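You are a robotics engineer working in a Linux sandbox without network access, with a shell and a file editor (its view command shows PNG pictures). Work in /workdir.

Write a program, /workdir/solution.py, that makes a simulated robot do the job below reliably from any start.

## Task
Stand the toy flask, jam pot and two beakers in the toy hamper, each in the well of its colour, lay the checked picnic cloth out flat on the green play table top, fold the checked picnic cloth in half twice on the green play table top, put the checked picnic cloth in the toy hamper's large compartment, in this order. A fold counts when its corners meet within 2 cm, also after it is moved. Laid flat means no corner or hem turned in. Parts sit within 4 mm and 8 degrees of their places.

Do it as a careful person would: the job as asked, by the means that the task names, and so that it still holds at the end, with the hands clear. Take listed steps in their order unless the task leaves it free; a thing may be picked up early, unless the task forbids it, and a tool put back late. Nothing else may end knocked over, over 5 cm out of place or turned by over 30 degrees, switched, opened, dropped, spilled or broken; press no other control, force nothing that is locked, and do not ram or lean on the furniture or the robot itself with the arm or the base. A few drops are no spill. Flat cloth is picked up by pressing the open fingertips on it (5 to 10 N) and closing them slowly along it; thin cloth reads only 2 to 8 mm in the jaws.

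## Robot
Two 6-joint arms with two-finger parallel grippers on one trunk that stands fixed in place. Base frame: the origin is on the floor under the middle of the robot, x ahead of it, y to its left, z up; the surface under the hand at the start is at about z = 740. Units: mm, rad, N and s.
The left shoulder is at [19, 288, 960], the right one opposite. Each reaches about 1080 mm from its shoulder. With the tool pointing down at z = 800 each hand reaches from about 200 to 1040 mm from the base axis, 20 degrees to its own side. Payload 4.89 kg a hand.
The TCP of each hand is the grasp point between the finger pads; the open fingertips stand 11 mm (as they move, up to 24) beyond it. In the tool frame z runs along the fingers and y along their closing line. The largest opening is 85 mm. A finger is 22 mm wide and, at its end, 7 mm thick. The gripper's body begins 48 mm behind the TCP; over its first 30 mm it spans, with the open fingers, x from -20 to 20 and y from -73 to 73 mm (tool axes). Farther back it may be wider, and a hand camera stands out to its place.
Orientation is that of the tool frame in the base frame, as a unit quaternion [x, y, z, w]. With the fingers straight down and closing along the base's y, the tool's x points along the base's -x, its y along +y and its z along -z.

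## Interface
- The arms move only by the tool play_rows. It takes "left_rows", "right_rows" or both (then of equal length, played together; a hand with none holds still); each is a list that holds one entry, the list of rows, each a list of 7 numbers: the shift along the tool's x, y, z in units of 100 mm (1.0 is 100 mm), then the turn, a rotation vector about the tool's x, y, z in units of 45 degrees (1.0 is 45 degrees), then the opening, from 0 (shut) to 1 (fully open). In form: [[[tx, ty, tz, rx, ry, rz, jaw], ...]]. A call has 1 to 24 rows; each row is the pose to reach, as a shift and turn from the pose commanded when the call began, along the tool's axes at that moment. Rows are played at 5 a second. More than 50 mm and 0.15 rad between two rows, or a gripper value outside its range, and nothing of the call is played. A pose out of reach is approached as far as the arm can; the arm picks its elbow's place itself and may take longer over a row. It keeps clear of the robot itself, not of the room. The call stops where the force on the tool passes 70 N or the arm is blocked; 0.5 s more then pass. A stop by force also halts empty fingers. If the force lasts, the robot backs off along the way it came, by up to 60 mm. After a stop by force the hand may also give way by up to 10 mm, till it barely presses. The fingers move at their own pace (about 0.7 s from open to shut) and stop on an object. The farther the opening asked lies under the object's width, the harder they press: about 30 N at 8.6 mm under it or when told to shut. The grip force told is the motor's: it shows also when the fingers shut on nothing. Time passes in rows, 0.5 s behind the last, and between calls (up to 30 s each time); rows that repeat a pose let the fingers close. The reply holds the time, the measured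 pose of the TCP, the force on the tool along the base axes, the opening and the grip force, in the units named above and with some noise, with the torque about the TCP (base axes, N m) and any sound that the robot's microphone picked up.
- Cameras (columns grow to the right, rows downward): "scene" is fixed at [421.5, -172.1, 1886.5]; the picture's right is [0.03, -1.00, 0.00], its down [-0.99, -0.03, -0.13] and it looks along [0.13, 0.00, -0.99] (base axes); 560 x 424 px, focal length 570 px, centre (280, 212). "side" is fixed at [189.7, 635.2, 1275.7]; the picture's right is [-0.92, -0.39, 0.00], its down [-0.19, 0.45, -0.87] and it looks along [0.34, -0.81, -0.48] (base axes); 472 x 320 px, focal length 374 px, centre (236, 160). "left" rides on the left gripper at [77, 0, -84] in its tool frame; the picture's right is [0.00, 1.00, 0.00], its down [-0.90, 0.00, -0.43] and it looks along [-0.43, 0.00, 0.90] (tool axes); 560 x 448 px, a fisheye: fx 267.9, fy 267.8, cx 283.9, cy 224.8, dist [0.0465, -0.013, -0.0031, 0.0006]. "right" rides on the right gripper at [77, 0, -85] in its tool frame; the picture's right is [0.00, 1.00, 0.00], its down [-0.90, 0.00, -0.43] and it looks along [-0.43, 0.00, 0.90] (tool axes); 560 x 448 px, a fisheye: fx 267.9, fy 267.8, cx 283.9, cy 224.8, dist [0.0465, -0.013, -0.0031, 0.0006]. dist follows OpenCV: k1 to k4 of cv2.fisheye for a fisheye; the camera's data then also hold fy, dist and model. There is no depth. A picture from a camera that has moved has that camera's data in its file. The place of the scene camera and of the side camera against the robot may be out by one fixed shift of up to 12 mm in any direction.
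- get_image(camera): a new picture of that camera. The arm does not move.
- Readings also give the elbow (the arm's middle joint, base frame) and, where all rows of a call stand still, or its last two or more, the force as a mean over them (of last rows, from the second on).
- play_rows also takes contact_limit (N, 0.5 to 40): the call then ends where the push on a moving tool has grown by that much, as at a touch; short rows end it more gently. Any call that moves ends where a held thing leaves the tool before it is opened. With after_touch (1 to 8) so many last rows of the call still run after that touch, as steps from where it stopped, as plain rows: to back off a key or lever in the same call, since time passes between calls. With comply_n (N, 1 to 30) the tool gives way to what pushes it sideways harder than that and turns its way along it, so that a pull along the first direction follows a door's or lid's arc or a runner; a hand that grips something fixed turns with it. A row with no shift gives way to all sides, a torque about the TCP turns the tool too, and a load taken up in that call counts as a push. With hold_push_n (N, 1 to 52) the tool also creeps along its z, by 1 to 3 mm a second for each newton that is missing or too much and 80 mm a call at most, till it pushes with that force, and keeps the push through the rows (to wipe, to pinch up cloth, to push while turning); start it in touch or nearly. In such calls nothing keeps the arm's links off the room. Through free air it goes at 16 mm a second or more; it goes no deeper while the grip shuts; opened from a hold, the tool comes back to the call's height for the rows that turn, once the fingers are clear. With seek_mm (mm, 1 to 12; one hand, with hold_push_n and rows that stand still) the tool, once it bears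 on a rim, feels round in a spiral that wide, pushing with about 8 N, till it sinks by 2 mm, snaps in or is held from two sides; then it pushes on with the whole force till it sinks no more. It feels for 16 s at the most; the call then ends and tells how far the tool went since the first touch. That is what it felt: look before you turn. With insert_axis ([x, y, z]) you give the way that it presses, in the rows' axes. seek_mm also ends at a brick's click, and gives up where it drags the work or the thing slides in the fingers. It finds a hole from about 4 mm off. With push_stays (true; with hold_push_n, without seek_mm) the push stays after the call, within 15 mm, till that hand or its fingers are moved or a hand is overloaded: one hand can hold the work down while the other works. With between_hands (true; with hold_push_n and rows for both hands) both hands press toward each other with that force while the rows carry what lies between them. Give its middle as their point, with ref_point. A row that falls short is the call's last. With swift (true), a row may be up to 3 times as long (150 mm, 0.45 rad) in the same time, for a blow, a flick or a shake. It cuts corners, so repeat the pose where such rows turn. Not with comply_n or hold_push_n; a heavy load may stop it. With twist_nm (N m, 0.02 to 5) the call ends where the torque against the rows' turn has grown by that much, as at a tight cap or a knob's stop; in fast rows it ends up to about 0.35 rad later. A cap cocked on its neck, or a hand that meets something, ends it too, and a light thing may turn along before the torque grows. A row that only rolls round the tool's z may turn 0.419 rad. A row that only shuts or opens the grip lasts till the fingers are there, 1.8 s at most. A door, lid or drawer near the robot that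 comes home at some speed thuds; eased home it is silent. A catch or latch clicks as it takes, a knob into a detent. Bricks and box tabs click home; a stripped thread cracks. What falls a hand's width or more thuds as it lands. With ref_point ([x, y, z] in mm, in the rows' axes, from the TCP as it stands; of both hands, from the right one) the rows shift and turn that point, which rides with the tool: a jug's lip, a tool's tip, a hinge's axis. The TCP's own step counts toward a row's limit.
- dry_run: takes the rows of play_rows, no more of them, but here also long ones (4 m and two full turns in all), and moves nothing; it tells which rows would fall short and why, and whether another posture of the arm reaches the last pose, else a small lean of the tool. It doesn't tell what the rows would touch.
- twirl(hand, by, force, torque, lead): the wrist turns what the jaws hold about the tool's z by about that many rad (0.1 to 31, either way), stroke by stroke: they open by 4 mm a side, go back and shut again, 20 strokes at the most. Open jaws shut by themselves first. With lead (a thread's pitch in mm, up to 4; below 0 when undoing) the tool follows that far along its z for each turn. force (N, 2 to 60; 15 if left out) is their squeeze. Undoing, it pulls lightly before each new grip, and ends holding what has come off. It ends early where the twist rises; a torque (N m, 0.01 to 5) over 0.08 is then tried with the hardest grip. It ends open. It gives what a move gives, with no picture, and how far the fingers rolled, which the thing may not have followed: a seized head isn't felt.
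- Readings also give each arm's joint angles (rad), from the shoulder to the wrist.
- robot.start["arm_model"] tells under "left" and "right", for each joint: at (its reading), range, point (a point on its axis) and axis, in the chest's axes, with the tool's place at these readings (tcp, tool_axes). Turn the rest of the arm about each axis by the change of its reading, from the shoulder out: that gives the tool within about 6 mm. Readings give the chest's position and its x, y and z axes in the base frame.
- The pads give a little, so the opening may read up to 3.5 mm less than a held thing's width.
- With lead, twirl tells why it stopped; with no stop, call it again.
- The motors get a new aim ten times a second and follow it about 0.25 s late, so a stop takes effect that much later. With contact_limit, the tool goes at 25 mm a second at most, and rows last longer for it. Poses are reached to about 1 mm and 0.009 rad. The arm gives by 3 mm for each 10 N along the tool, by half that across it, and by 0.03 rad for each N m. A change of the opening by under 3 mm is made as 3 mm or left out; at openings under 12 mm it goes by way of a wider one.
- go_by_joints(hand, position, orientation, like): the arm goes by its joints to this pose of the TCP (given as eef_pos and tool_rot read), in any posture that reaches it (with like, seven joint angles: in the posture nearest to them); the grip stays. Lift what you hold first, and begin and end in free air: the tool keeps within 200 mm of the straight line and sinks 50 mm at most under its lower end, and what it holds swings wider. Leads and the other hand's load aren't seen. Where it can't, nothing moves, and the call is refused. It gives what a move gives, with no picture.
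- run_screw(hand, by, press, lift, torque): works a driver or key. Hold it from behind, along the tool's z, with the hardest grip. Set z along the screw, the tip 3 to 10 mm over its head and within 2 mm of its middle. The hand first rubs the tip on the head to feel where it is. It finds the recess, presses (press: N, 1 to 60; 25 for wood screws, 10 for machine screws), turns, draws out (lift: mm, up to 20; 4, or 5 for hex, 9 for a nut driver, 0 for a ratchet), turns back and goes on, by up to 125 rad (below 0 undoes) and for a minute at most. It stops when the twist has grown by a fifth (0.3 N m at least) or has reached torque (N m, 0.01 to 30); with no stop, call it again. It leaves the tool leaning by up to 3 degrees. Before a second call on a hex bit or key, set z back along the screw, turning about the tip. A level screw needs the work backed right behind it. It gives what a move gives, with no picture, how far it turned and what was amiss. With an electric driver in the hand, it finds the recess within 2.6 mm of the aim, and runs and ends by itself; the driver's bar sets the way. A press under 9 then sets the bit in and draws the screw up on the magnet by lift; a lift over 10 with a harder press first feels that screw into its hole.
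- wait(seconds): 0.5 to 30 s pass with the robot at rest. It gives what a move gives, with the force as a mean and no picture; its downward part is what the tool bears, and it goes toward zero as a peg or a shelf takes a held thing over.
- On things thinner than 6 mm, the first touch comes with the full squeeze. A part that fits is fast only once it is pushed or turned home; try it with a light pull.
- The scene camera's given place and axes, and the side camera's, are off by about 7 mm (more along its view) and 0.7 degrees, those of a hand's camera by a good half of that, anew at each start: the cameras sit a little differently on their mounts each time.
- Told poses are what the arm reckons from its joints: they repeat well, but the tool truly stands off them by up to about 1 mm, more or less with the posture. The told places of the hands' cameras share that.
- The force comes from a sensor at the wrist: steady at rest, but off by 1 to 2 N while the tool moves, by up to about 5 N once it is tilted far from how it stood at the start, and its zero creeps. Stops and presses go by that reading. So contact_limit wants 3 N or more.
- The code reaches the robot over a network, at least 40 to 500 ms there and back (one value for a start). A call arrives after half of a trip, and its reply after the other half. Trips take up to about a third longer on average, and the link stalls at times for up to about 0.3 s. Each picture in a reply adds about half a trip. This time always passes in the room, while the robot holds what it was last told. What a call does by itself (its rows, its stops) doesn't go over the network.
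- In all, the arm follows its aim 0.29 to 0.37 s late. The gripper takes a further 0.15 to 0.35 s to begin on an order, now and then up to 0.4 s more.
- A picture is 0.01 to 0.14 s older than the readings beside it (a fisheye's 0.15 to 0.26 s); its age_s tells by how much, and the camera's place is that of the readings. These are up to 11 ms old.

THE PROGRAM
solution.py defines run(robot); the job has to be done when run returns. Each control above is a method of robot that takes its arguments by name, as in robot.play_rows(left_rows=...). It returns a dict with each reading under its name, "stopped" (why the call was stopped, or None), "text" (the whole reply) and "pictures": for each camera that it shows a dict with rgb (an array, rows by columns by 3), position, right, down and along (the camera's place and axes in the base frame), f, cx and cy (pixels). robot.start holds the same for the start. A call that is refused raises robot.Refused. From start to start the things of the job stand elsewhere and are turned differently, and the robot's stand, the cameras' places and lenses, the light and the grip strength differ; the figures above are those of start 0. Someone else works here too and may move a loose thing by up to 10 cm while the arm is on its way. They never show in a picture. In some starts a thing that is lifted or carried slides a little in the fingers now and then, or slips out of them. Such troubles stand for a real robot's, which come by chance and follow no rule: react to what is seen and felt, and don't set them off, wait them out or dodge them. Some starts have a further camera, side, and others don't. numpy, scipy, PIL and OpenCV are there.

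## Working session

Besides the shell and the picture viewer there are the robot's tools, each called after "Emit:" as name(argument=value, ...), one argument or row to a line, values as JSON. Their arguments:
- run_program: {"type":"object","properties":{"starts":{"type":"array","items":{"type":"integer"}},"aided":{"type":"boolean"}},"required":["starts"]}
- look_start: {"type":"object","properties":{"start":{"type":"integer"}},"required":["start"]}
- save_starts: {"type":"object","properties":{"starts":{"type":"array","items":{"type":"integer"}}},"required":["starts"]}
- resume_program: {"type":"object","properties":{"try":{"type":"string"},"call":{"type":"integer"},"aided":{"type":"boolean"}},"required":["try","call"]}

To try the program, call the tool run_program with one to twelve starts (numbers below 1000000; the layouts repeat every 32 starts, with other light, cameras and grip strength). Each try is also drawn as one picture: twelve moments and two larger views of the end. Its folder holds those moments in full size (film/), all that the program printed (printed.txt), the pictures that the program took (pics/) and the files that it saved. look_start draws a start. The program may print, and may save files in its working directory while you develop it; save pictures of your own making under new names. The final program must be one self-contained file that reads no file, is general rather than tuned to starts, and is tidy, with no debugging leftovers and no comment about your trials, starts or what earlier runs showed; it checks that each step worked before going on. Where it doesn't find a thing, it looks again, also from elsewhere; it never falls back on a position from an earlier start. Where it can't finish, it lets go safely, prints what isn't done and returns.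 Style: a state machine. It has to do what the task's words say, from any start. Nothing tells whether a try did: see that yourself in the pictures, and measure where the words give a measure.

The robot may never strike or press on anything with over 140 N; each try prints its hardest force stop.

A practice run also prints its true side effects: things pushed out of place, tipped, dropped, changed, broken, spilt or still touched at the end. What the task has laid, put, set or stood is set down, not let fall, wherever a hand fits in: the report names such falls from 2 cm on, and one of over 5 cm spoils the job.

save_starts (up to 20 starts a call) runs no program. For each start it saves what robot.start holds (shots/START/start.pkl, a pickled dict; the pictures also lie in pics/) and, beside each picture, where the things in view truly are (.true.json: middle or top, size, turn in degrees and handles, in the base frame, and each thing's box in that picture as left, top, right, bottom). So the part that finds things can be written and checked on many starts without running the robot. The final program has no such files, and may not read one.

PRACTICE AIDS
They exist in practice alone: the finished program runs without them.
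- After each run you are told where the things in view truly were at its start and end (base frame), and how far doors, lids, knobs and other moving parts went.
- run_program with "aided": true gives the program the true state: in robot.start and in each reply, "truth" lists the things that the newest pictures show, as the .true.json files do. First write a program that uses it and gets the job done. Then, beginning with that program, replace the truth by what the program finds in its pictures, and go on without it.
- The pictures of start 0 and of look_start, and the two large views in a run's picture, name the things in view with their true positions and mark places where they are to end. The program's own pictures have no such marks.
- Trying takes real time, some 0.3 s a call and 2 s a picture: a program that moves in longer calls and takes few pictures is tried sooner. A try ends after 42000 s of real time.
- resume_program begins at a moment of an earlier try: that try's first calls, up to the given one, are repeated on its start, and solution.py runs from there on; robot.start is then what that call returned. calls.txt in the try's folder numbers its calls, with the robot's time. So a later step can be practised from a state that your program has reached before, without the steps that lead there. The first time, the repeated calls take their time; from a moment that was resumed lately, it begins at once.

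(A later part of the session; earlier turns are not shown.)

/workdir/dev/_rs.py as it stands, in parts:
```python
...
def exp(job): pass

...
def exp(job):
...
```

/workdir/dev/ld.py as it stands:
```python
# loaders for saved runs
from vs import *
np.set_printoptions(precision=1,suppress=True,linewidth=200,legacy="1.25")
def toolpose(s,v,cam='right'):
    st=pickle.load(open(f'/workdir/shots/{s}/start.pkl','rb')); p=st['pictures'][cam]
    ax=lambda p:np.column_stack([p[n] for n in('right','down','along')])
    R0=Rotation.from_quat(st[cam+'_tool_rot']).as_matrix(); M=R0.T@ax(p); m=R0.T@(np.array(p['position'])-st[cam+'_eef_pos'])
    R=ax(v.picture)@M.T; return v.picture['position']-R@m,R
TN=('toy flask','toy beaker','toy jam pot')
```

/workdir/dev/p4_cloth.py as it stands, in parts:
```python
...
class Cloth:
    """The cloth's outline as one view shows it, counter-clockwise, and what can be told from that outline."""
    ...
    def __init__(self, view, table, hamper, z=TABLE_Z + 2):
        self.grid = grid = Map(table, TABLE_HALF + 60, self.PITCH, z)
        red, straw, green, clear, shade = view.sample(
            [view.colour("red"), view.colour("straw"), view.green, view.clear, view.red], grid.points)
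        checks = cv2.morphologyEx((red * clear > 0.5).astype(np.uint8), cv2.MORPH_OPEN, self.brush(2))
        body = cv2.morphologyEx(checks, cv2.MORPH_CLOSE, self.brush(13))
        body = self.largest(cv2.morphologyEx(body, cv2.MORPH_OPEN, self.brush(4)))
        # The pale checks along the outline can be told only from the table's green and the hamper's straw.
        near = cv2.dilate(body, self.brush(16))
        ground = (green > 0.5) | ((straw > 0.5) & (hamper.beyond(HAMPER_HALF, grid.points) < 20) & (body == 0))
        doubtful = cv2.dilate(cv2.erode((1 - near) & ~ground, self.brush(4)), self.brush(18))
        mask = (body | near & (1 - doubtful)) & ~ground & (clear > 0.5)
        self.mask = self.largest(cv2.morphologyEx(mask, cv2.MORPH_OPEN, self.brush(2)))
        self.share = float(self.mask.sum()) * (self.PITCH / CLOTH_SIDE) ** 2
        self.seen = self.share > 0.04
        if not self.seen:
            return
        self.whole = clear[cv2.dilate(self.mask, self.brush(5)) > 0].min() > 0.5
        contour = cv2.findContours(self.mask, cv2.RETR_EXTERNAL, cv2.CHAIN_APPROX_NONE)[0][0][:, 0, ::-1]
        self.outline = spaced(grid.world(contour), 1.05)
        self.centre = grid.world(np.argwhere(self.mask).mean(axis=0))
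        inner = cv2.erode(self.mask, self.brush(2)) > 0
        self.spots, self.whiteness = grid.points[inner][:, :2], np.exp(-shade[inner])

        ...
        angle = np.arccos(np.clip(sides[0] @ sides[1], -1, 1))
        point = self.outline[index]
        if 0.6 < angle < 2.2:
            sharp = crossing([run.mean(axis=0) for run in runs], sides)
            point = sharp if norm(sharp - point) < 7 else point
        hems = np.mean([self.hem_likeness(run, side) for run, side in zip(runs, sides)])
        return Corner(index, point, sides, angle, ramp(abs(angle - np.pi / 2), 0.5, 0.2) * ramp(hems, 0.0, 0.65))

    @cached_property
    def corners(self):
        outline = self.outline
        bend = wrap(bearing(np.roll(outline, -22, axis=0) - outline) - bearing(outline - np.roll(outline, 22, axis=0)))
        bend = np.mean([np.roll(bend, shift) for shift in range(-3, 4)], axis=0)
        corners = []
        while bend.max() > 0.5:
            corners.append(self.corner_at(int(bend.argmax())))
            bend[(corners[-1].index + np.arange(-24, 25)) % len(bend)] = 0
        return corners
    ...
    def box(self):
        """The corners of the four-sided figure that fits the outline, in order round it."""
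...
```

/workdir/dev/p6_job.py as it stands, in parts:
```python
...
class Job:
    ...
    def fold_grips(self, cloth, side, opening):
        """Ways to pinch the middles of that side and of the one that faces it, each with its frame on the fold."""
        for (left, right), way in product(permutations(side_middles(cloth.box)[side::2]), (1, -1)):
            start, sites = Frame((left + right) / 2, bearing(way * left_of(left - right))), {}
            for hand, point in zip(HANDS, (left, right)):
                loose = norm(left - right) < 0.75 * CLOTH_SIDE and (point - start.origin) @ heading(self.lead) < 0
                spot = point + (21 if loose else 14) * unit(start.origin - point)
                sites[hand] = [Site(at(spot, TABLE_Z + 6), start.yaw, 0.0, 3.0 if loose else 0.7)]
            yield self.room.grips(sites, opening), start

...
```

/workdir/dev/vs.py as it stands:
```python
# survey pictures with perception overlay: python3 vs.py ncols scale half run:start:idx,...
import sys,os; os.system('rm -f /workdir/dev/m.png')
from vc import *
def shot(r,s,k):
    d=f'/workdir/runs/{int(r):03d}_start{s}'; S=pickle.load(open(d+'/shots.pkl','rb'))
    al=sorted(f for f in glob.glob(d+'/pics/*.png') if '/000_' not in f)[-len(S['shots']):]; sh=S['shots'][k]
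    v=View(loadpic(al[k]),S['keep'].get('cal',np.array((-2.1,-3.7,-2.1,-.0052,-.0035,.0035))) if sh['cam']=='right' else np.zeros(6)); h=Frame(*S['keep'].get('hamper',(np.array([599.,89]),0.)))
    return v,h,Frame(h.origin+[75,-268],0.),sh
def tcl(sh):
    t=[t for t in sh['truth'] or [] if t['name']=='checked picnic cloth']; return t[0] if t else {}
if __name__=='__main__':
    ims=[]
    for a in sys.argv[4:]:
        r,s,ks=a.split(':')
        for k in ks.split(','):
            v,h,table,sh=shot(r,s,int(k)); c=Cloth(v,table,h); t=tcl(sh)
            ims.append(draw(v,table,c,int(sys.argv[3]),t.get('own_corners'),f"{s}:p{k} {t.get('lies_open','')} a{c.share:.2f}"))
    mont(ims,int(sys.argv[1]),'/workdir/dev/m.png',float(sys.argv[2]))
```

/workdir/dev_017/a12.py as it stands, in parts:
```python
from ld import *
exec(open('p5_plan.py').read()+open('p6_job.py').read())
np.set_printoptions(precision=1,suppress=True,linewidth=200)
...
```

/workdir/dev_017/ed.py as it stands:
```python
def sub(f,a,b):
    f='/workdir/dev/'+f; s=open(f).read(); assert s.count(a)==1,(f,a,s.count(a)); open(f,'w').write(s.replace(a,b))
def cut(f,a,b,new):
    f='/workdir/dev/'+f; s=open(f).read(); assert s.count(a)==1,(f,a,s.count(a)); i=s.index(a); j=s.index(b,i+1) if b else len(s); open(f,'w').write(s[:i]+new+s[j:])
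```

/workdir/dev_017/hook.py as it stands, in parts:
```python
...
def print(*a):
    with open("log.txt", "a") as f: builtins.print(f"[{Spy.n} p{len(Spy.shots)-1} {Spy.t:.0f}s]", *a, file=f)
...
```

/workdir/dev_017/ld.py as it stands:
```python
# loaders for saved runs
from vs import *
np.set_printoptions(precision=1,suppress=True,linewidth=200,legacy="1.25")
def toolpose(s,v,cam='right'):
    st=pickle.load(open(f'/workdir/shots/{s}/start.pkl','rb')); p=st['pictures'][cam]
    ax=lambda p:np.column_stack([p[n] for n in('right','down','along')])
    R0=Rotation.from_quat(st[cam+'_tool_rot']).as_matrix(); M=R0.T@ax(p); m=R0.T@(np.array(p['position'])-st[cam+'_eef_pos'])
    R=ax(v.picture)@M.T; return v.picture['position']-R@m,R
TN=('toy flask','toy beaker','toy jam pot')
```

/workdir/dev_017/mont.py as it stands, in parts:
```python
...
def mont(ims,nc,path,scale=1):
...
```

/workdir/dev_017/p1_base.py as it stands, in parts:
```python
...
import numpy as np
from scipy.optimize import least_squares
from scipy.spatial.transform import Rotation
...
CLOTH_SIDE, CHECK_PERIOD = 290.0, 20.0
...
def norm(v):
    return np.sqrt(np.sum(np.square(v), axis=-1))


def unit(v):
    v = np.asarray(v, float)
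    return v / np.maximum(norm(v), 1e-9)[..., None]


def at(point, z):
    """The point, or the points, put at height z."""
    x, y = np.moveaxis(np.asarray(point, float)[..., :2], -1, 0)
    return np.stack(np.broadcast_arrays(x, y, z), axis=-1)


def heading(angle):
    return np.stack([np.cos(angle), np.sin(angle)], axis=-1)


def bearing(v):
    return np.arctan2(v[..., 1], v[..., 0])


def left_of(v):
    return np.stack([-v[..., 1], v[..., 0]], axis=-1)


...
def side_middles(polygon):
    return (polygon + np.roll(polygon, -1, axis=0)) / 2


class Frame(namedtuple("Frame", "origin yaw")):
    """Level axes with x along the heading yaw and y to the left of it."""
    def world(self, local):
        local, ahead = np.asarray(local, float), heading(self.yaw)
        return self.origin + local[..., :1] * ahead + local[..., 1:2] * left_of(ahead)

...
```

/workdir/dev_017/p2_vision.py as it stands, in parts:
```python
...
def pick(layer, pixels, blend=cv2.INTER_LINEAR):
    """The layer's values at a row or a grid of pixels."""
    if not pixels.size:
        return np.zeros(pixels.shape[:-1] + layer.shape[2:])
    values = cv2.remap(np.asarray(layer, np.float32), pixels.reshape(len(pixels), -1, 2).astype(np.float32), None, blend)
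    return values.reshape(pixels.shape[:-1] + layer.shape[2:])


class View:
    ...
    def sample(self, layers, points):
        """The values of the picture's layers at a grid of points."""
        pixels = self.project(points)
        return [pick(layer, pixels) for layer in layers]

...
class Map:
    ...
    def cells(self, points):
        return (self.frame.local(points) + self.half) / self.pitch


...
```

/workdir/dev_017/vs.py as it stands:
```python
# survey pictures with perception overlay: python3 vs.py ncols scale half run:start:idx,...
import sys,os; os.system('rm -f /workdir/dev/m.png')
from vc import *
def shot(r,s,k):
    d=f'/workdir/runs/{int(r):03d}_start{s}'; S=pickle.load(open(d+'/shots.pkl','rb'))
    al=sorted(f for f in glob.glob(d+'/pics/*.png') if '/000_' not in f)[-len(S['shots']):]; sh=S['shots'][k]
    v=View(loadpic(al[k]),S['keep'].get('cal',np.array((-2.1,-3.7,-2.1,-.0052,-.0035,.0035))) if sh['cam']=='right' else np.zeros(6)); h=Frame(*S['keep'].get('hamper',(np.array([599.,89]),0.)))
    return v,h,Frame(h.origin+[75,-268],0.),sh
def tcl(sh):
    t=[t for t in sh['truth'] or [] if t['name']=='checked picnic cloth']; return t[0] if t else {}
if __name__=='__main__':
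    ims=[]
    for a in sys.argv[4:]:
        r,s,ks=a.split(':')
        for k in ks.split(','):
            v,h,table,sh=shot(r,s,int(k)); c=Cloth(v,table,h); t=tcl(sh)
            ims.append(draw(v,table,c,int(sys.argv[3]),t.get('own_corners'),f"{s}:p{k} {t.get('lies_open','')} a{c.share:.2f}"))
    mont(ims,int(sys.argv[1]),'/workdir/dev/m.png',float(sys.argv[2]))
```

View /workdir/dev/m.png

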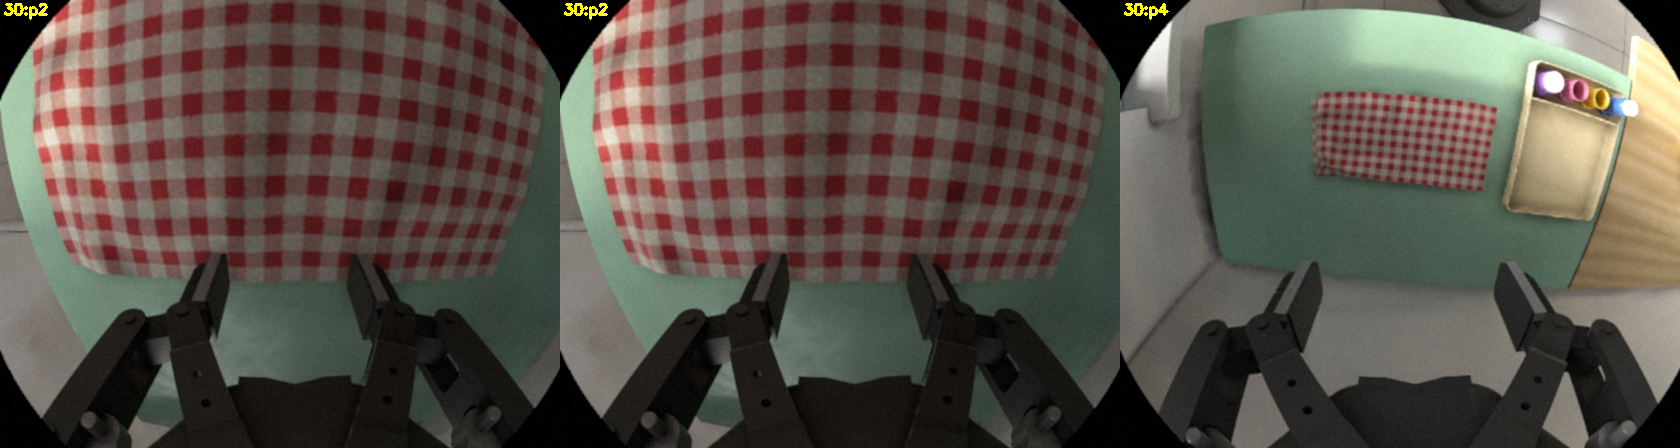

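```bash
cd /workdir/dev; cat vc.py | head -30; grep -H -B1 'FOLD_ONCE' ../runs/017*/log.txt | grep SEE | sed 's/.*start//; s/.log.txt-/ /' | cut -c1-170; cat > a9.py <<'EOF'
from ld import *
ims=[]
for r,s,k in [(17,30,39),(17,30,40),(17,20,37),(17,15,37)][:]:
    v,h,table,sh=shot(r,s,k); t=tcl(sh); c=np.array(t['own_corners'])[:,:2]
    u,w=np.meshgrid(np.linspace(-.05,1.05,440),np.linspace(-.05,1.05,440)); u=u[...,None]; w=w[...,None]
    P=c[0]*(1-u)*(1-w)+c[1]*u*(1-w)+c[2]*u*w+c[3]*(1-u)*w
    im=np.clip(v.sample([v.rgb],at(P,741))[0]*1.3,0,255).astype(np.uint8); im[219:221,::4]=(0,0,255); im[::4,219:221]=(0,0,255); ims.append(im); print(s,k,t['lies_open'],norm(c-np.roll(c,1,0)))
mont(ims,4,'/workdir/dev/m.png',1)
EOF
python3 a9.py
```

```text
# view cloth perception: python3 vc.py ncols scale files...
import sys,glob,pickle,time,json
src=''.join(open('/workdir/dev/'+f).read() for f in ('p1_base.py','p2_vision.py','p3_toys.py','p4_cloth.py')); exec(src)
from geo import loadpic; from mont import mont
def draw(view,table,c,half=230,tc=None,tag=''):
    g=Map(Frame(c.centre,0.),(half,half),1.,742)
    im=np.clip(view.sample([view.rgb],g.points)[0],0,255).astype(np.uint8)[::-1,::-1].copy()
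    px=lambda p:tuple(int(round(v)) for v in (2*half-g.cells(p))[::-1])
    for p in c.outline[::3]: cv2.circle(im,px(p),0,(0,0,255),-1)
    for k in c.corners:
        cv2.circle(im,px(k.point),2,(0,0,0),-1)
        cv2.putText(im,'%d/%.1f'%(np.degrees(k.angle),k.sureness),px(k.point-unit(k.sides[0]+k.sides[1])*20+[0,30]),0,.45,(0,0,160),1)
    if tc is not None:
        for i,p in enumerate(tc): cv2.circle(im,px(p),4,(255,0,255),1); cv2.putText(im,str(i),px(np.array(p[:2])+[4,-4]),0,.5,(255,0,255),2)
    cv2.putText(im,tag,(4,16),0,.55,(255,255,0),2)
    return im
if __name__=='__main__':
    ims=[]
    for f in sys.argv[3:]:
        s=int(f.split('_start')[1].split('/')[0]) if '_start' in f else int(f.split('shots/')[1].split('/')[0])
        T=json.load(open(f'/workdir/shots/{s%32}/pics/000_scene.true.json'))['things']
        table=Frame(np.array([t for t in T if 'table top' in t['name']][0]['top'][:2]),0.)
        tc=[t for t in T if t['name']=='checked picnic cloth']; tc=tc[0]['own_corners'] if tc and ('000_' in f or '001_' in f) else None
        v=View(loadpic(f)); t=time.time(); c=Cloth(v,table); print(s,int(c.area),c.whole,round(time.time()-t,2),end='; ')
        if c.area: ims.append(draw(v,table,c,170,tc,str(s)))
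    mont(ims,int(sys.argv[1]),'/workdir/dev/m.png',float(sys.argv[2]))
20 [125 p36 289s] SEE 597,-337,1 675,-61,1 950,-139,1 880,-404,4 open 0.95 top 15 share 0.99 True [290. 281. 294. 287.] unev 6.1
30 [118 p39 236s] SEE 752,-465,1 764,-172,1 470,-158,1 466,-452,1 open 0.98 top 8 share 1.03 True [288. 293. 297. 296.] unev 4.0
9 [121 p38 270s] SEE 855,-383,1 563,-401,1 560,-103,2 838,-98,5 open 0.96 top 12 share 1.01 True [300. 296. 284. 285.] unev 6.3
30 39 0.98 [286.3 293.2 294.3 294. ]
30 40 0.98 [286.3 293.2 294.3 294. ]
20 37 0.95 [290.8 286.8 285.8 274.1]
15 37 0.96 [279.1 287.1 289.  289.5]
```

View /workdir/dev/m.png

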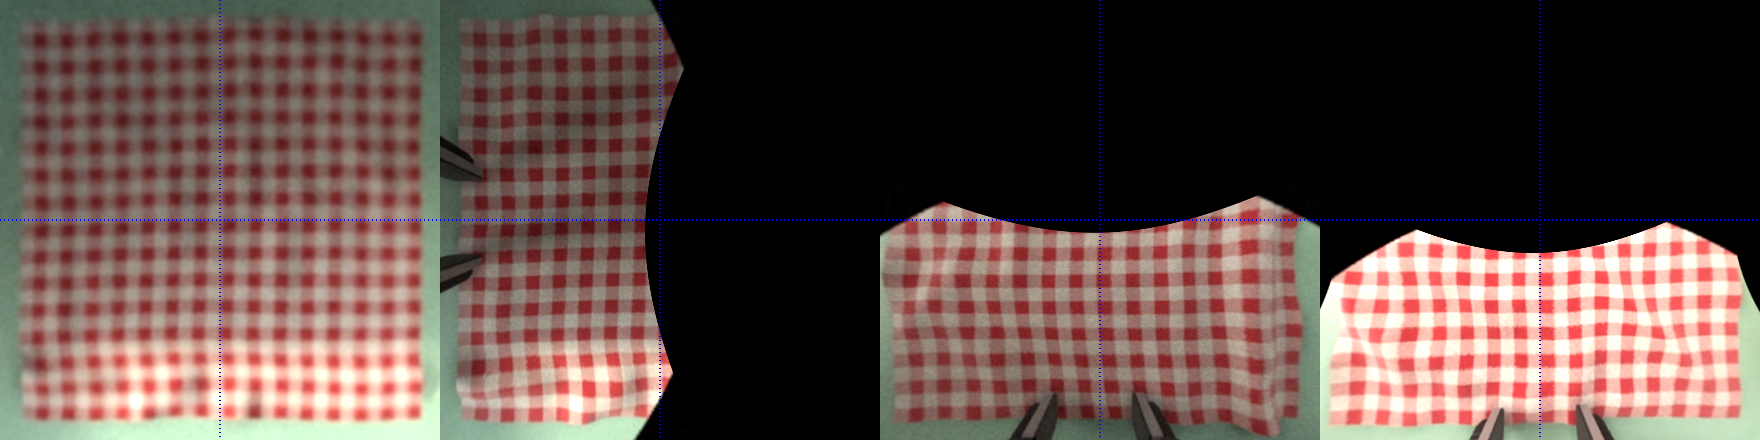

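```bash
cd /workdir/dev; cat > e.py <<'EOF'
from ed import *
sub('p4_cloth.py','''    @cached_property
    def tips(self):''','''    def stripes_along(self, side):
        """Points at even steps just inside that side of the box, and how much cloth the stripes count up to each."""
        start, end = self.box[side], self.box[(side + 1) % 4]
        frame = Frame(start, bearing(end - start))
        inward = np.sign(frame.local(self.centre)[1])
        local = np.stack(np.meshgrid(np.arange(-20, norm(end - start) + 20), inward * np.arange(10.0, 31.0)), axis=-1)
        points = frame.world(local)
        points = points[:, pick(self.mask, self.grid.cells(points)[..., ::-1]).mean(axis=0) > 0.5]
        shade, steps = pick(self.shade, self.grid.cells(points)[..., ::-1]).mean(axis=0), np.arange(points.shape[1])
        waves = (shade - gaussian_filter1d(shade, 12)) * np.exp(-2j * np.pi * steps / CHECK_PERIOD)
        ahead = np.unwrap(np.angle(gaussian_filter1d(waves, 7, mode="constant"))) * CHECK_PERIOD / (2 * np.pi)
        return points[0] - 10 * inward * left_of(heading(frame.yaw)), steps + ahead - ahead[0]

    @cached_property
    def middles(self):
        """The point of each side of the box that has as much cloth before it as behind it, wrinkles included."""
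        return np.array([points[np.abs(counted - counted[-1] / 2).argmin()]
                         for points, counted in map(self.stripes_along, range(4))])

    @cached_property
    def tips(self):''')
sub('p4_cloth.py','''        red, straw, green, clear, shade = view''','''        red, straw, green, clear, self.shade = view''')
sub('p4_cloth.py','''np.exp(-shade[inner])''','''np.exp(-self.shade[inner])''')
sub('p1_base.py','''from scipy.optimize''','''from scipy.ndimage import gaussian_filter1d
from scipy.optimize''')
sub('p6_job.py','permutations(side_middles(cloth.box)[side::2])','permutations(cloth.middles[side::2])')
EOF
python3 e.py; cat > a9.py <<'EOF'
from ld import *
import re
L=[]
for f in sorted(glob.glob('/workdir/runs/017*/log.txt'))+sorted(glob.glob('/workdir/runs/02[0-2]*/log.txt')):
    r,s=re.search(r'runs/(\d+)_start(\d+)',f).groups(); n=0
    for l in open(f):
        m=re.search(r' p(\d+) .*SEE.* open (\S+) .*share (\S+)',l)
        if m and (float(m[2])>.9 and r=='017' or r!='017' and m[1]=='3') and n<3: L.append((r,s,int(m[1]))); n+=1
for r,s,k in L:
    v,h,table,sh=shot(r,s,k); c=Cloth(v,table,h); t=tcl(sh); out=[]
    for i in range(4):
        P,m=c.stripes_along(i); u=unit(c.box[(i+1)%4]-c.box[i]); j=np.abs(m-m[-1]/2).argmin()
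        inw=left_of(u)*np.sign(left_of(u)@(c.centre-P[j])); ss=np.arange(-20,20)
        pr=pick(c.shade,c.grid.cells(P[j]+ss[:,None]*u+np.arange(10,31)[:,None,None]*inw)[...,::-1]).mean(0); ph=np.angle(((pr-pr.mean())*np.exp(2j*np.pi*ss/20)).sum())*20/2/np.pi
        out.append('%3d>%3d sh%+3.0f snap%+3.0f'%(len(P),m[-1],(P[j]-side_middles(c.box)[i])@u,ph%10-5))
    print(r,s,k,t['lies_open'],'unev %.0f'%c.unevenness,' | '.join(out))
EOF
python3 a9.py
```

```text
017 0 35 0.92 unev 16 296>300 sh +2 snap -2 | 295>300 sh +3 snap -3 | 287>299 sh+12 snap +4 | 262>263 sh +1 snap +5
017 0 36 0.98 unev 5 296>299 sh +3 snap -2 | 293>300 sh +3 snap -3 | 290>301 sh +1 snap +4 | 297>300 sh -2 snap +2
017 0 38 0.98 unev 5 296>300 sh +3 snap -3 | 293>301 sh +4 snap -3 | 290>300 sh +1 snap +4 | 298>301 sh -3 snap +3
017 1 38 0.95 unev 15 291>300 sh -1 snap +3 | 295>301 sh -4 snap +4 | 291>301 sh+13 snap -4 | 279>300 sh -3 snap -3
017 1 39 0.97 unev 12 291>301 sh -3 snap +4 | 294>301 sh -5 snap +4 | 292>300 sh +7 snap -3 | 296>300 sh +4 snap -3
017 1 41 0.97 unev 12 291>301 sh -3 snap +3 | 294>301 sh -4 snap +4 | 292>300 sh +8 snap -3 | 296>301 sh +4 snap -3
017 15 34 0.92 unev 11 278>291 sh -5 snap +1 | 296>301 sh +5 snap -3 | 271>282 sh -3 snap +3 | 285>301 sh -2 snap +2
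017 15 36 0.96 unev 6 285>301 sh -3 snap -4 | 295>302 sh +4 snap -4 | 294>302 sh -1 snap +4 | 286>301 sh -2 snap +3
017 2 36 0.91 unev 8 295>298 sh -4 snap +2 | 277>281 sh +3 snap -3 | 296>300 sh +5 snap -3 | 271>281 sh -3 snap +3
017 2 40 0.91 unev 5 297>301 sh -6 snap +3 | 283>281 sh +5 snap -2 | 297>300 sh +4 snap -3 | 257>278 sh +1 snap -5
017 2 47 0.94 unev 8 297>300 sh -4 snap +4 | 292>300 sh -3 snap +2 | 294>301 sh +5 snap -4 | 267>260 sh +7 snap -3
017 20 32 0.93 unev 14 292>301 sh -9 snap +3 | 291>301 sh +6 snap -4 | 287>295 sh +4 snap -1 | 271>301 sh +1 snap +4
017 20 33 0.96 unev 9 293>300 sh -5 snap +3 | 290>301 sh +7 snap -4 | 288>295 sh +2 snap +0 | 292>301 sh -1 snap +3
017 20 36 0.95 unev 7 294>301 sh +5 snap -3 | 280>301 sh +9 snap -4 | 295>303 sh -2 snap +4 | 288>300 sh -8 snap +3
017 30 39 0.98 unev 4 289>300 sh -6 snap +3 | 296>300 sh +3 snap -3 | 296>300 sh +3 snap -3 | 297>301 sh -3 snap +4
017 4 45 0.97 unev 11 282>282 sh +2 snap +4 | 291>296 sh -3 snap +1 | 290>302 sh +5 snap -4 | 295>296 sh +2 snap -1
017 4 46 0.97 unev 11 291>295 sh -2 snap +1 | 289>300 sh +4 snap -3 | 295>297 sh +3 snap -2 | 281>282 sh +2 snap +4
017 5 45 0.97 unev 10 293>301 sh -0 snap -3 | 294>300 sh -2 snap +3 | 296>300 sh +3 snap +3 | 278>281 sh +2 snap -2
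017 5 49 0.95 unev 11 272>281 sh +5 snap -3 | 289>299 sh -3 snap -2 | 295>300 sh -4 snap +4 | 289>300 sh +5 snap +2
017 5 51 0.96 unev 9 292>300 sh -0 snap -4 | 295>300 sh -3 snap +3 | 289>301 sh +4 snap +3 | 285>281 sh +5 snap -3
017 8 49 0.92 unev 18 280>301 sh -3 snap -3 | 280>280 sh +9 snap -3 | 294>300 sh +2 snap +3 | 289>301 sh +7 snap +4
017 8 50 0.96 unev 13 296>300 sh +1 snap -4 | 282>298 sh +0 snap -5 | 294>301 sh +1 snap +4 | 291>301 sh -1 snap +3
017 8 52 0.95 unev 7 296>301 sh +1 snap -3 | 288>298 sh -0 snap -5 | 295>302 sh +1 snap +3 | 291>301 sh -0 snap +3
017 9 38 0.96 unev 7 299>301 sh -8 snap +3 | 295>301 sh -2 snap +3 | 289>300 sh +4 snap -4 | 286>300 sh +2 snap -4
017 9 40 0.96 unev 5 299>300 sh -7 snap +3 | 295>300 sh -1 snap +2 | 289>300 sh +5 snap -4 | 287>300 sh +3 snap -3
017 9 42 0.96 unev 6 300>300 sh -8 snap +3 | 296>301 sh -2 snap +3 | 289>300 sh +5 snap -4 | 286>300 sh +3 snap -4
020 30 3 0.51 unev 9 306>302 sh -6 snap +3 | 147>160 sh -0 snap +3 | 302>301 sh +2 snap -3 | 148>152 sh +1 snap +4
021 30 3 0.5 unev 4 151>156 sh +0 snap -5 | 297>300 sh +1 snap -3 | 151>156 sh -2 snap -5 | 301>301 sh -3 snap +3
022 30 3 0.5 unev 31 119>130 sh-15 snap -1 | 272>272 sh+16 snap +2 | 152>155 sh +0 snap -5 | 300>302 sh -4 snap +2
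```

```bash
cd /workdir && ls dev && wc -l dev/p*.py && cat dev/b.sh && cat dev/hook.py dev/lim.py
```

```text
_e.py
_rs.py
a1.py
a10.py
a11.py
a12.py
a2.py
a3.py
a4.py
a5.py
a6.py
a7.py
a8.py
a9.py
b.sh
ch.py
cl.png
col.py
crop.py
e.py
e1.py
e2.py
e3.py
e4.py
e5.py
ed.py
fake.py
fit1.py
fit2.py
geo.py
hook.py
lc.sh
ld.py
lg.py
lib0.py
lib1.py
lim.py
m2.png
mont.py
mp.py
old
p1_base.py
p2_vision.py
p3_toys.py
p4_cloth.py
p5_plan.py
p6_job.py
r0.py
r1.py
r2.py
r3.py
r4.py
rs.py
sc0.png
sc1.png
sim.py
simx.py
sum.py
t1.py
t2.py
vc.py
vs.py
x1.py
x2.py
x3.py
  293 dev/p1_base.py
  121 dev/p2_vision.py
  177 dev/p3_toys.py
  165 dev/p4_cloth.py
  278 dev/p5_plan.py
  677 dev/p6_job.py
 1711 total
cd /workdir/dev; cat p1_base.py p2_vision.py p3_toys.py p4_cloth.py p5_plan.py p6_job.py $1 hook.py > ../solution.py; python3 -m py_compile ../solution.py


import time, builtins, traceback, pickle
np.set_printoptions(precision=1, suppress=True, linewidth=250, legacy="1.25")
class Spy:
    n = 0; t = 0; truth = {}; t0 = time.time(); shots = []
    def __init__(s, robot):
        s.r = robot; s.start = robot.start; s.Refused = robot.Refused; s.see(robot.start)
    def see(s, rep):
        Spy.t = rep.get("time_s", Spy.t)
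        b = [t for t in rep.get("truth", []) if t["name"] == "toy beaker"]
        for t in rep.get("truth", []): Spy.truth[t["name"]] = t
        if b: Spy.truth["beakers"] = b
    def __getattr__(s, name):
        def call(**kw):
            rep = getattr(s.r, name)(**kw); Spy.n += 1; s.see(rep)
            extra = [l[:110] for l in rep["text"].split("\n") if l and not l.startswith(("left_", "right_", "time_s", "chest", "left joints", "right joints", "stops so far", "hardest press")) and "as was asked" not in l]
            if extra and name != "get_image": print("  !", rep.get("left_width"), rep.get("right_width"), extra)
            if name == "get_image":
                Spy.shots.append(dict(n=Spy.n, cam=kw["camera"], truth=rep.get("truth")))
            return rep
        return call
def print(*a):
    with open("log.txt", "a") as f: builtins.print(f"[{Spy.n} p{len(Spy.shots)-1} {Spy.t:.0f}s]", *a, file=f)
def TC():
    t = Spy.truth.get("checked picnic cloth")
    return np.array(t["own_corners"]) if t else None
def TS():
    t = Spy.truth.get("checked picnic cloth")
    return " ".join("%d,%d,%d" % (c[0], c[1], c[2] - 740) for c in t["own_corners"]) + f" open {t['lies_open']} top {t['top_z']-740:.0f}" if t else ""
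def TID(p):
    c = TC()
    if c is None: return "?"
    d = norm(c[:, :2] - p); return int(d.argmin()) if d.min() < 20 else "-"
def SNAP(job, tag):
    if Spy.truth:
        job.arms.look("side" if "side" in job.arms.robot.start.get("pictures", {}) else "scene"); print(" ", tag, TS())
run_plain = run
def run(robot):
    try: run_plain(Spy(robot))
    except Exception: print("CRASH", traceback.format_exc()[-900:]); builtins.print("CRASH")
    print("real", int(time.time() - Spy.t0))
    pickle.dump(dict(shots=Spy.shots, keep=KEEP), open("shots.pkl", "wb"))
KEEP = {}

SHAKE = True
def _init(self, robot, plain=Job.__init__):
    global SHAKE
    plain(self, robot); SHAKE = int(np.asarray(robot.start["pictures"]["scene"]["rgb"]).sum()) % 3 > 0; print("SHAKE", SHAKE)
Job.__init__ = _init
def _flat(self, plain=Job.lay_flat):
    if Spy.t > 430 and not (self.is_flat(self.see_cloth()) or self.slack_sides(self.see_cloth())): return State.DONE
    return plain(self)
Job.lay_flat = _flat
Job.MOST_VISITS.update({State.FOLD_ONCE: 3, State.FOLD_TWICE: 3, State.PACK: 3})
```

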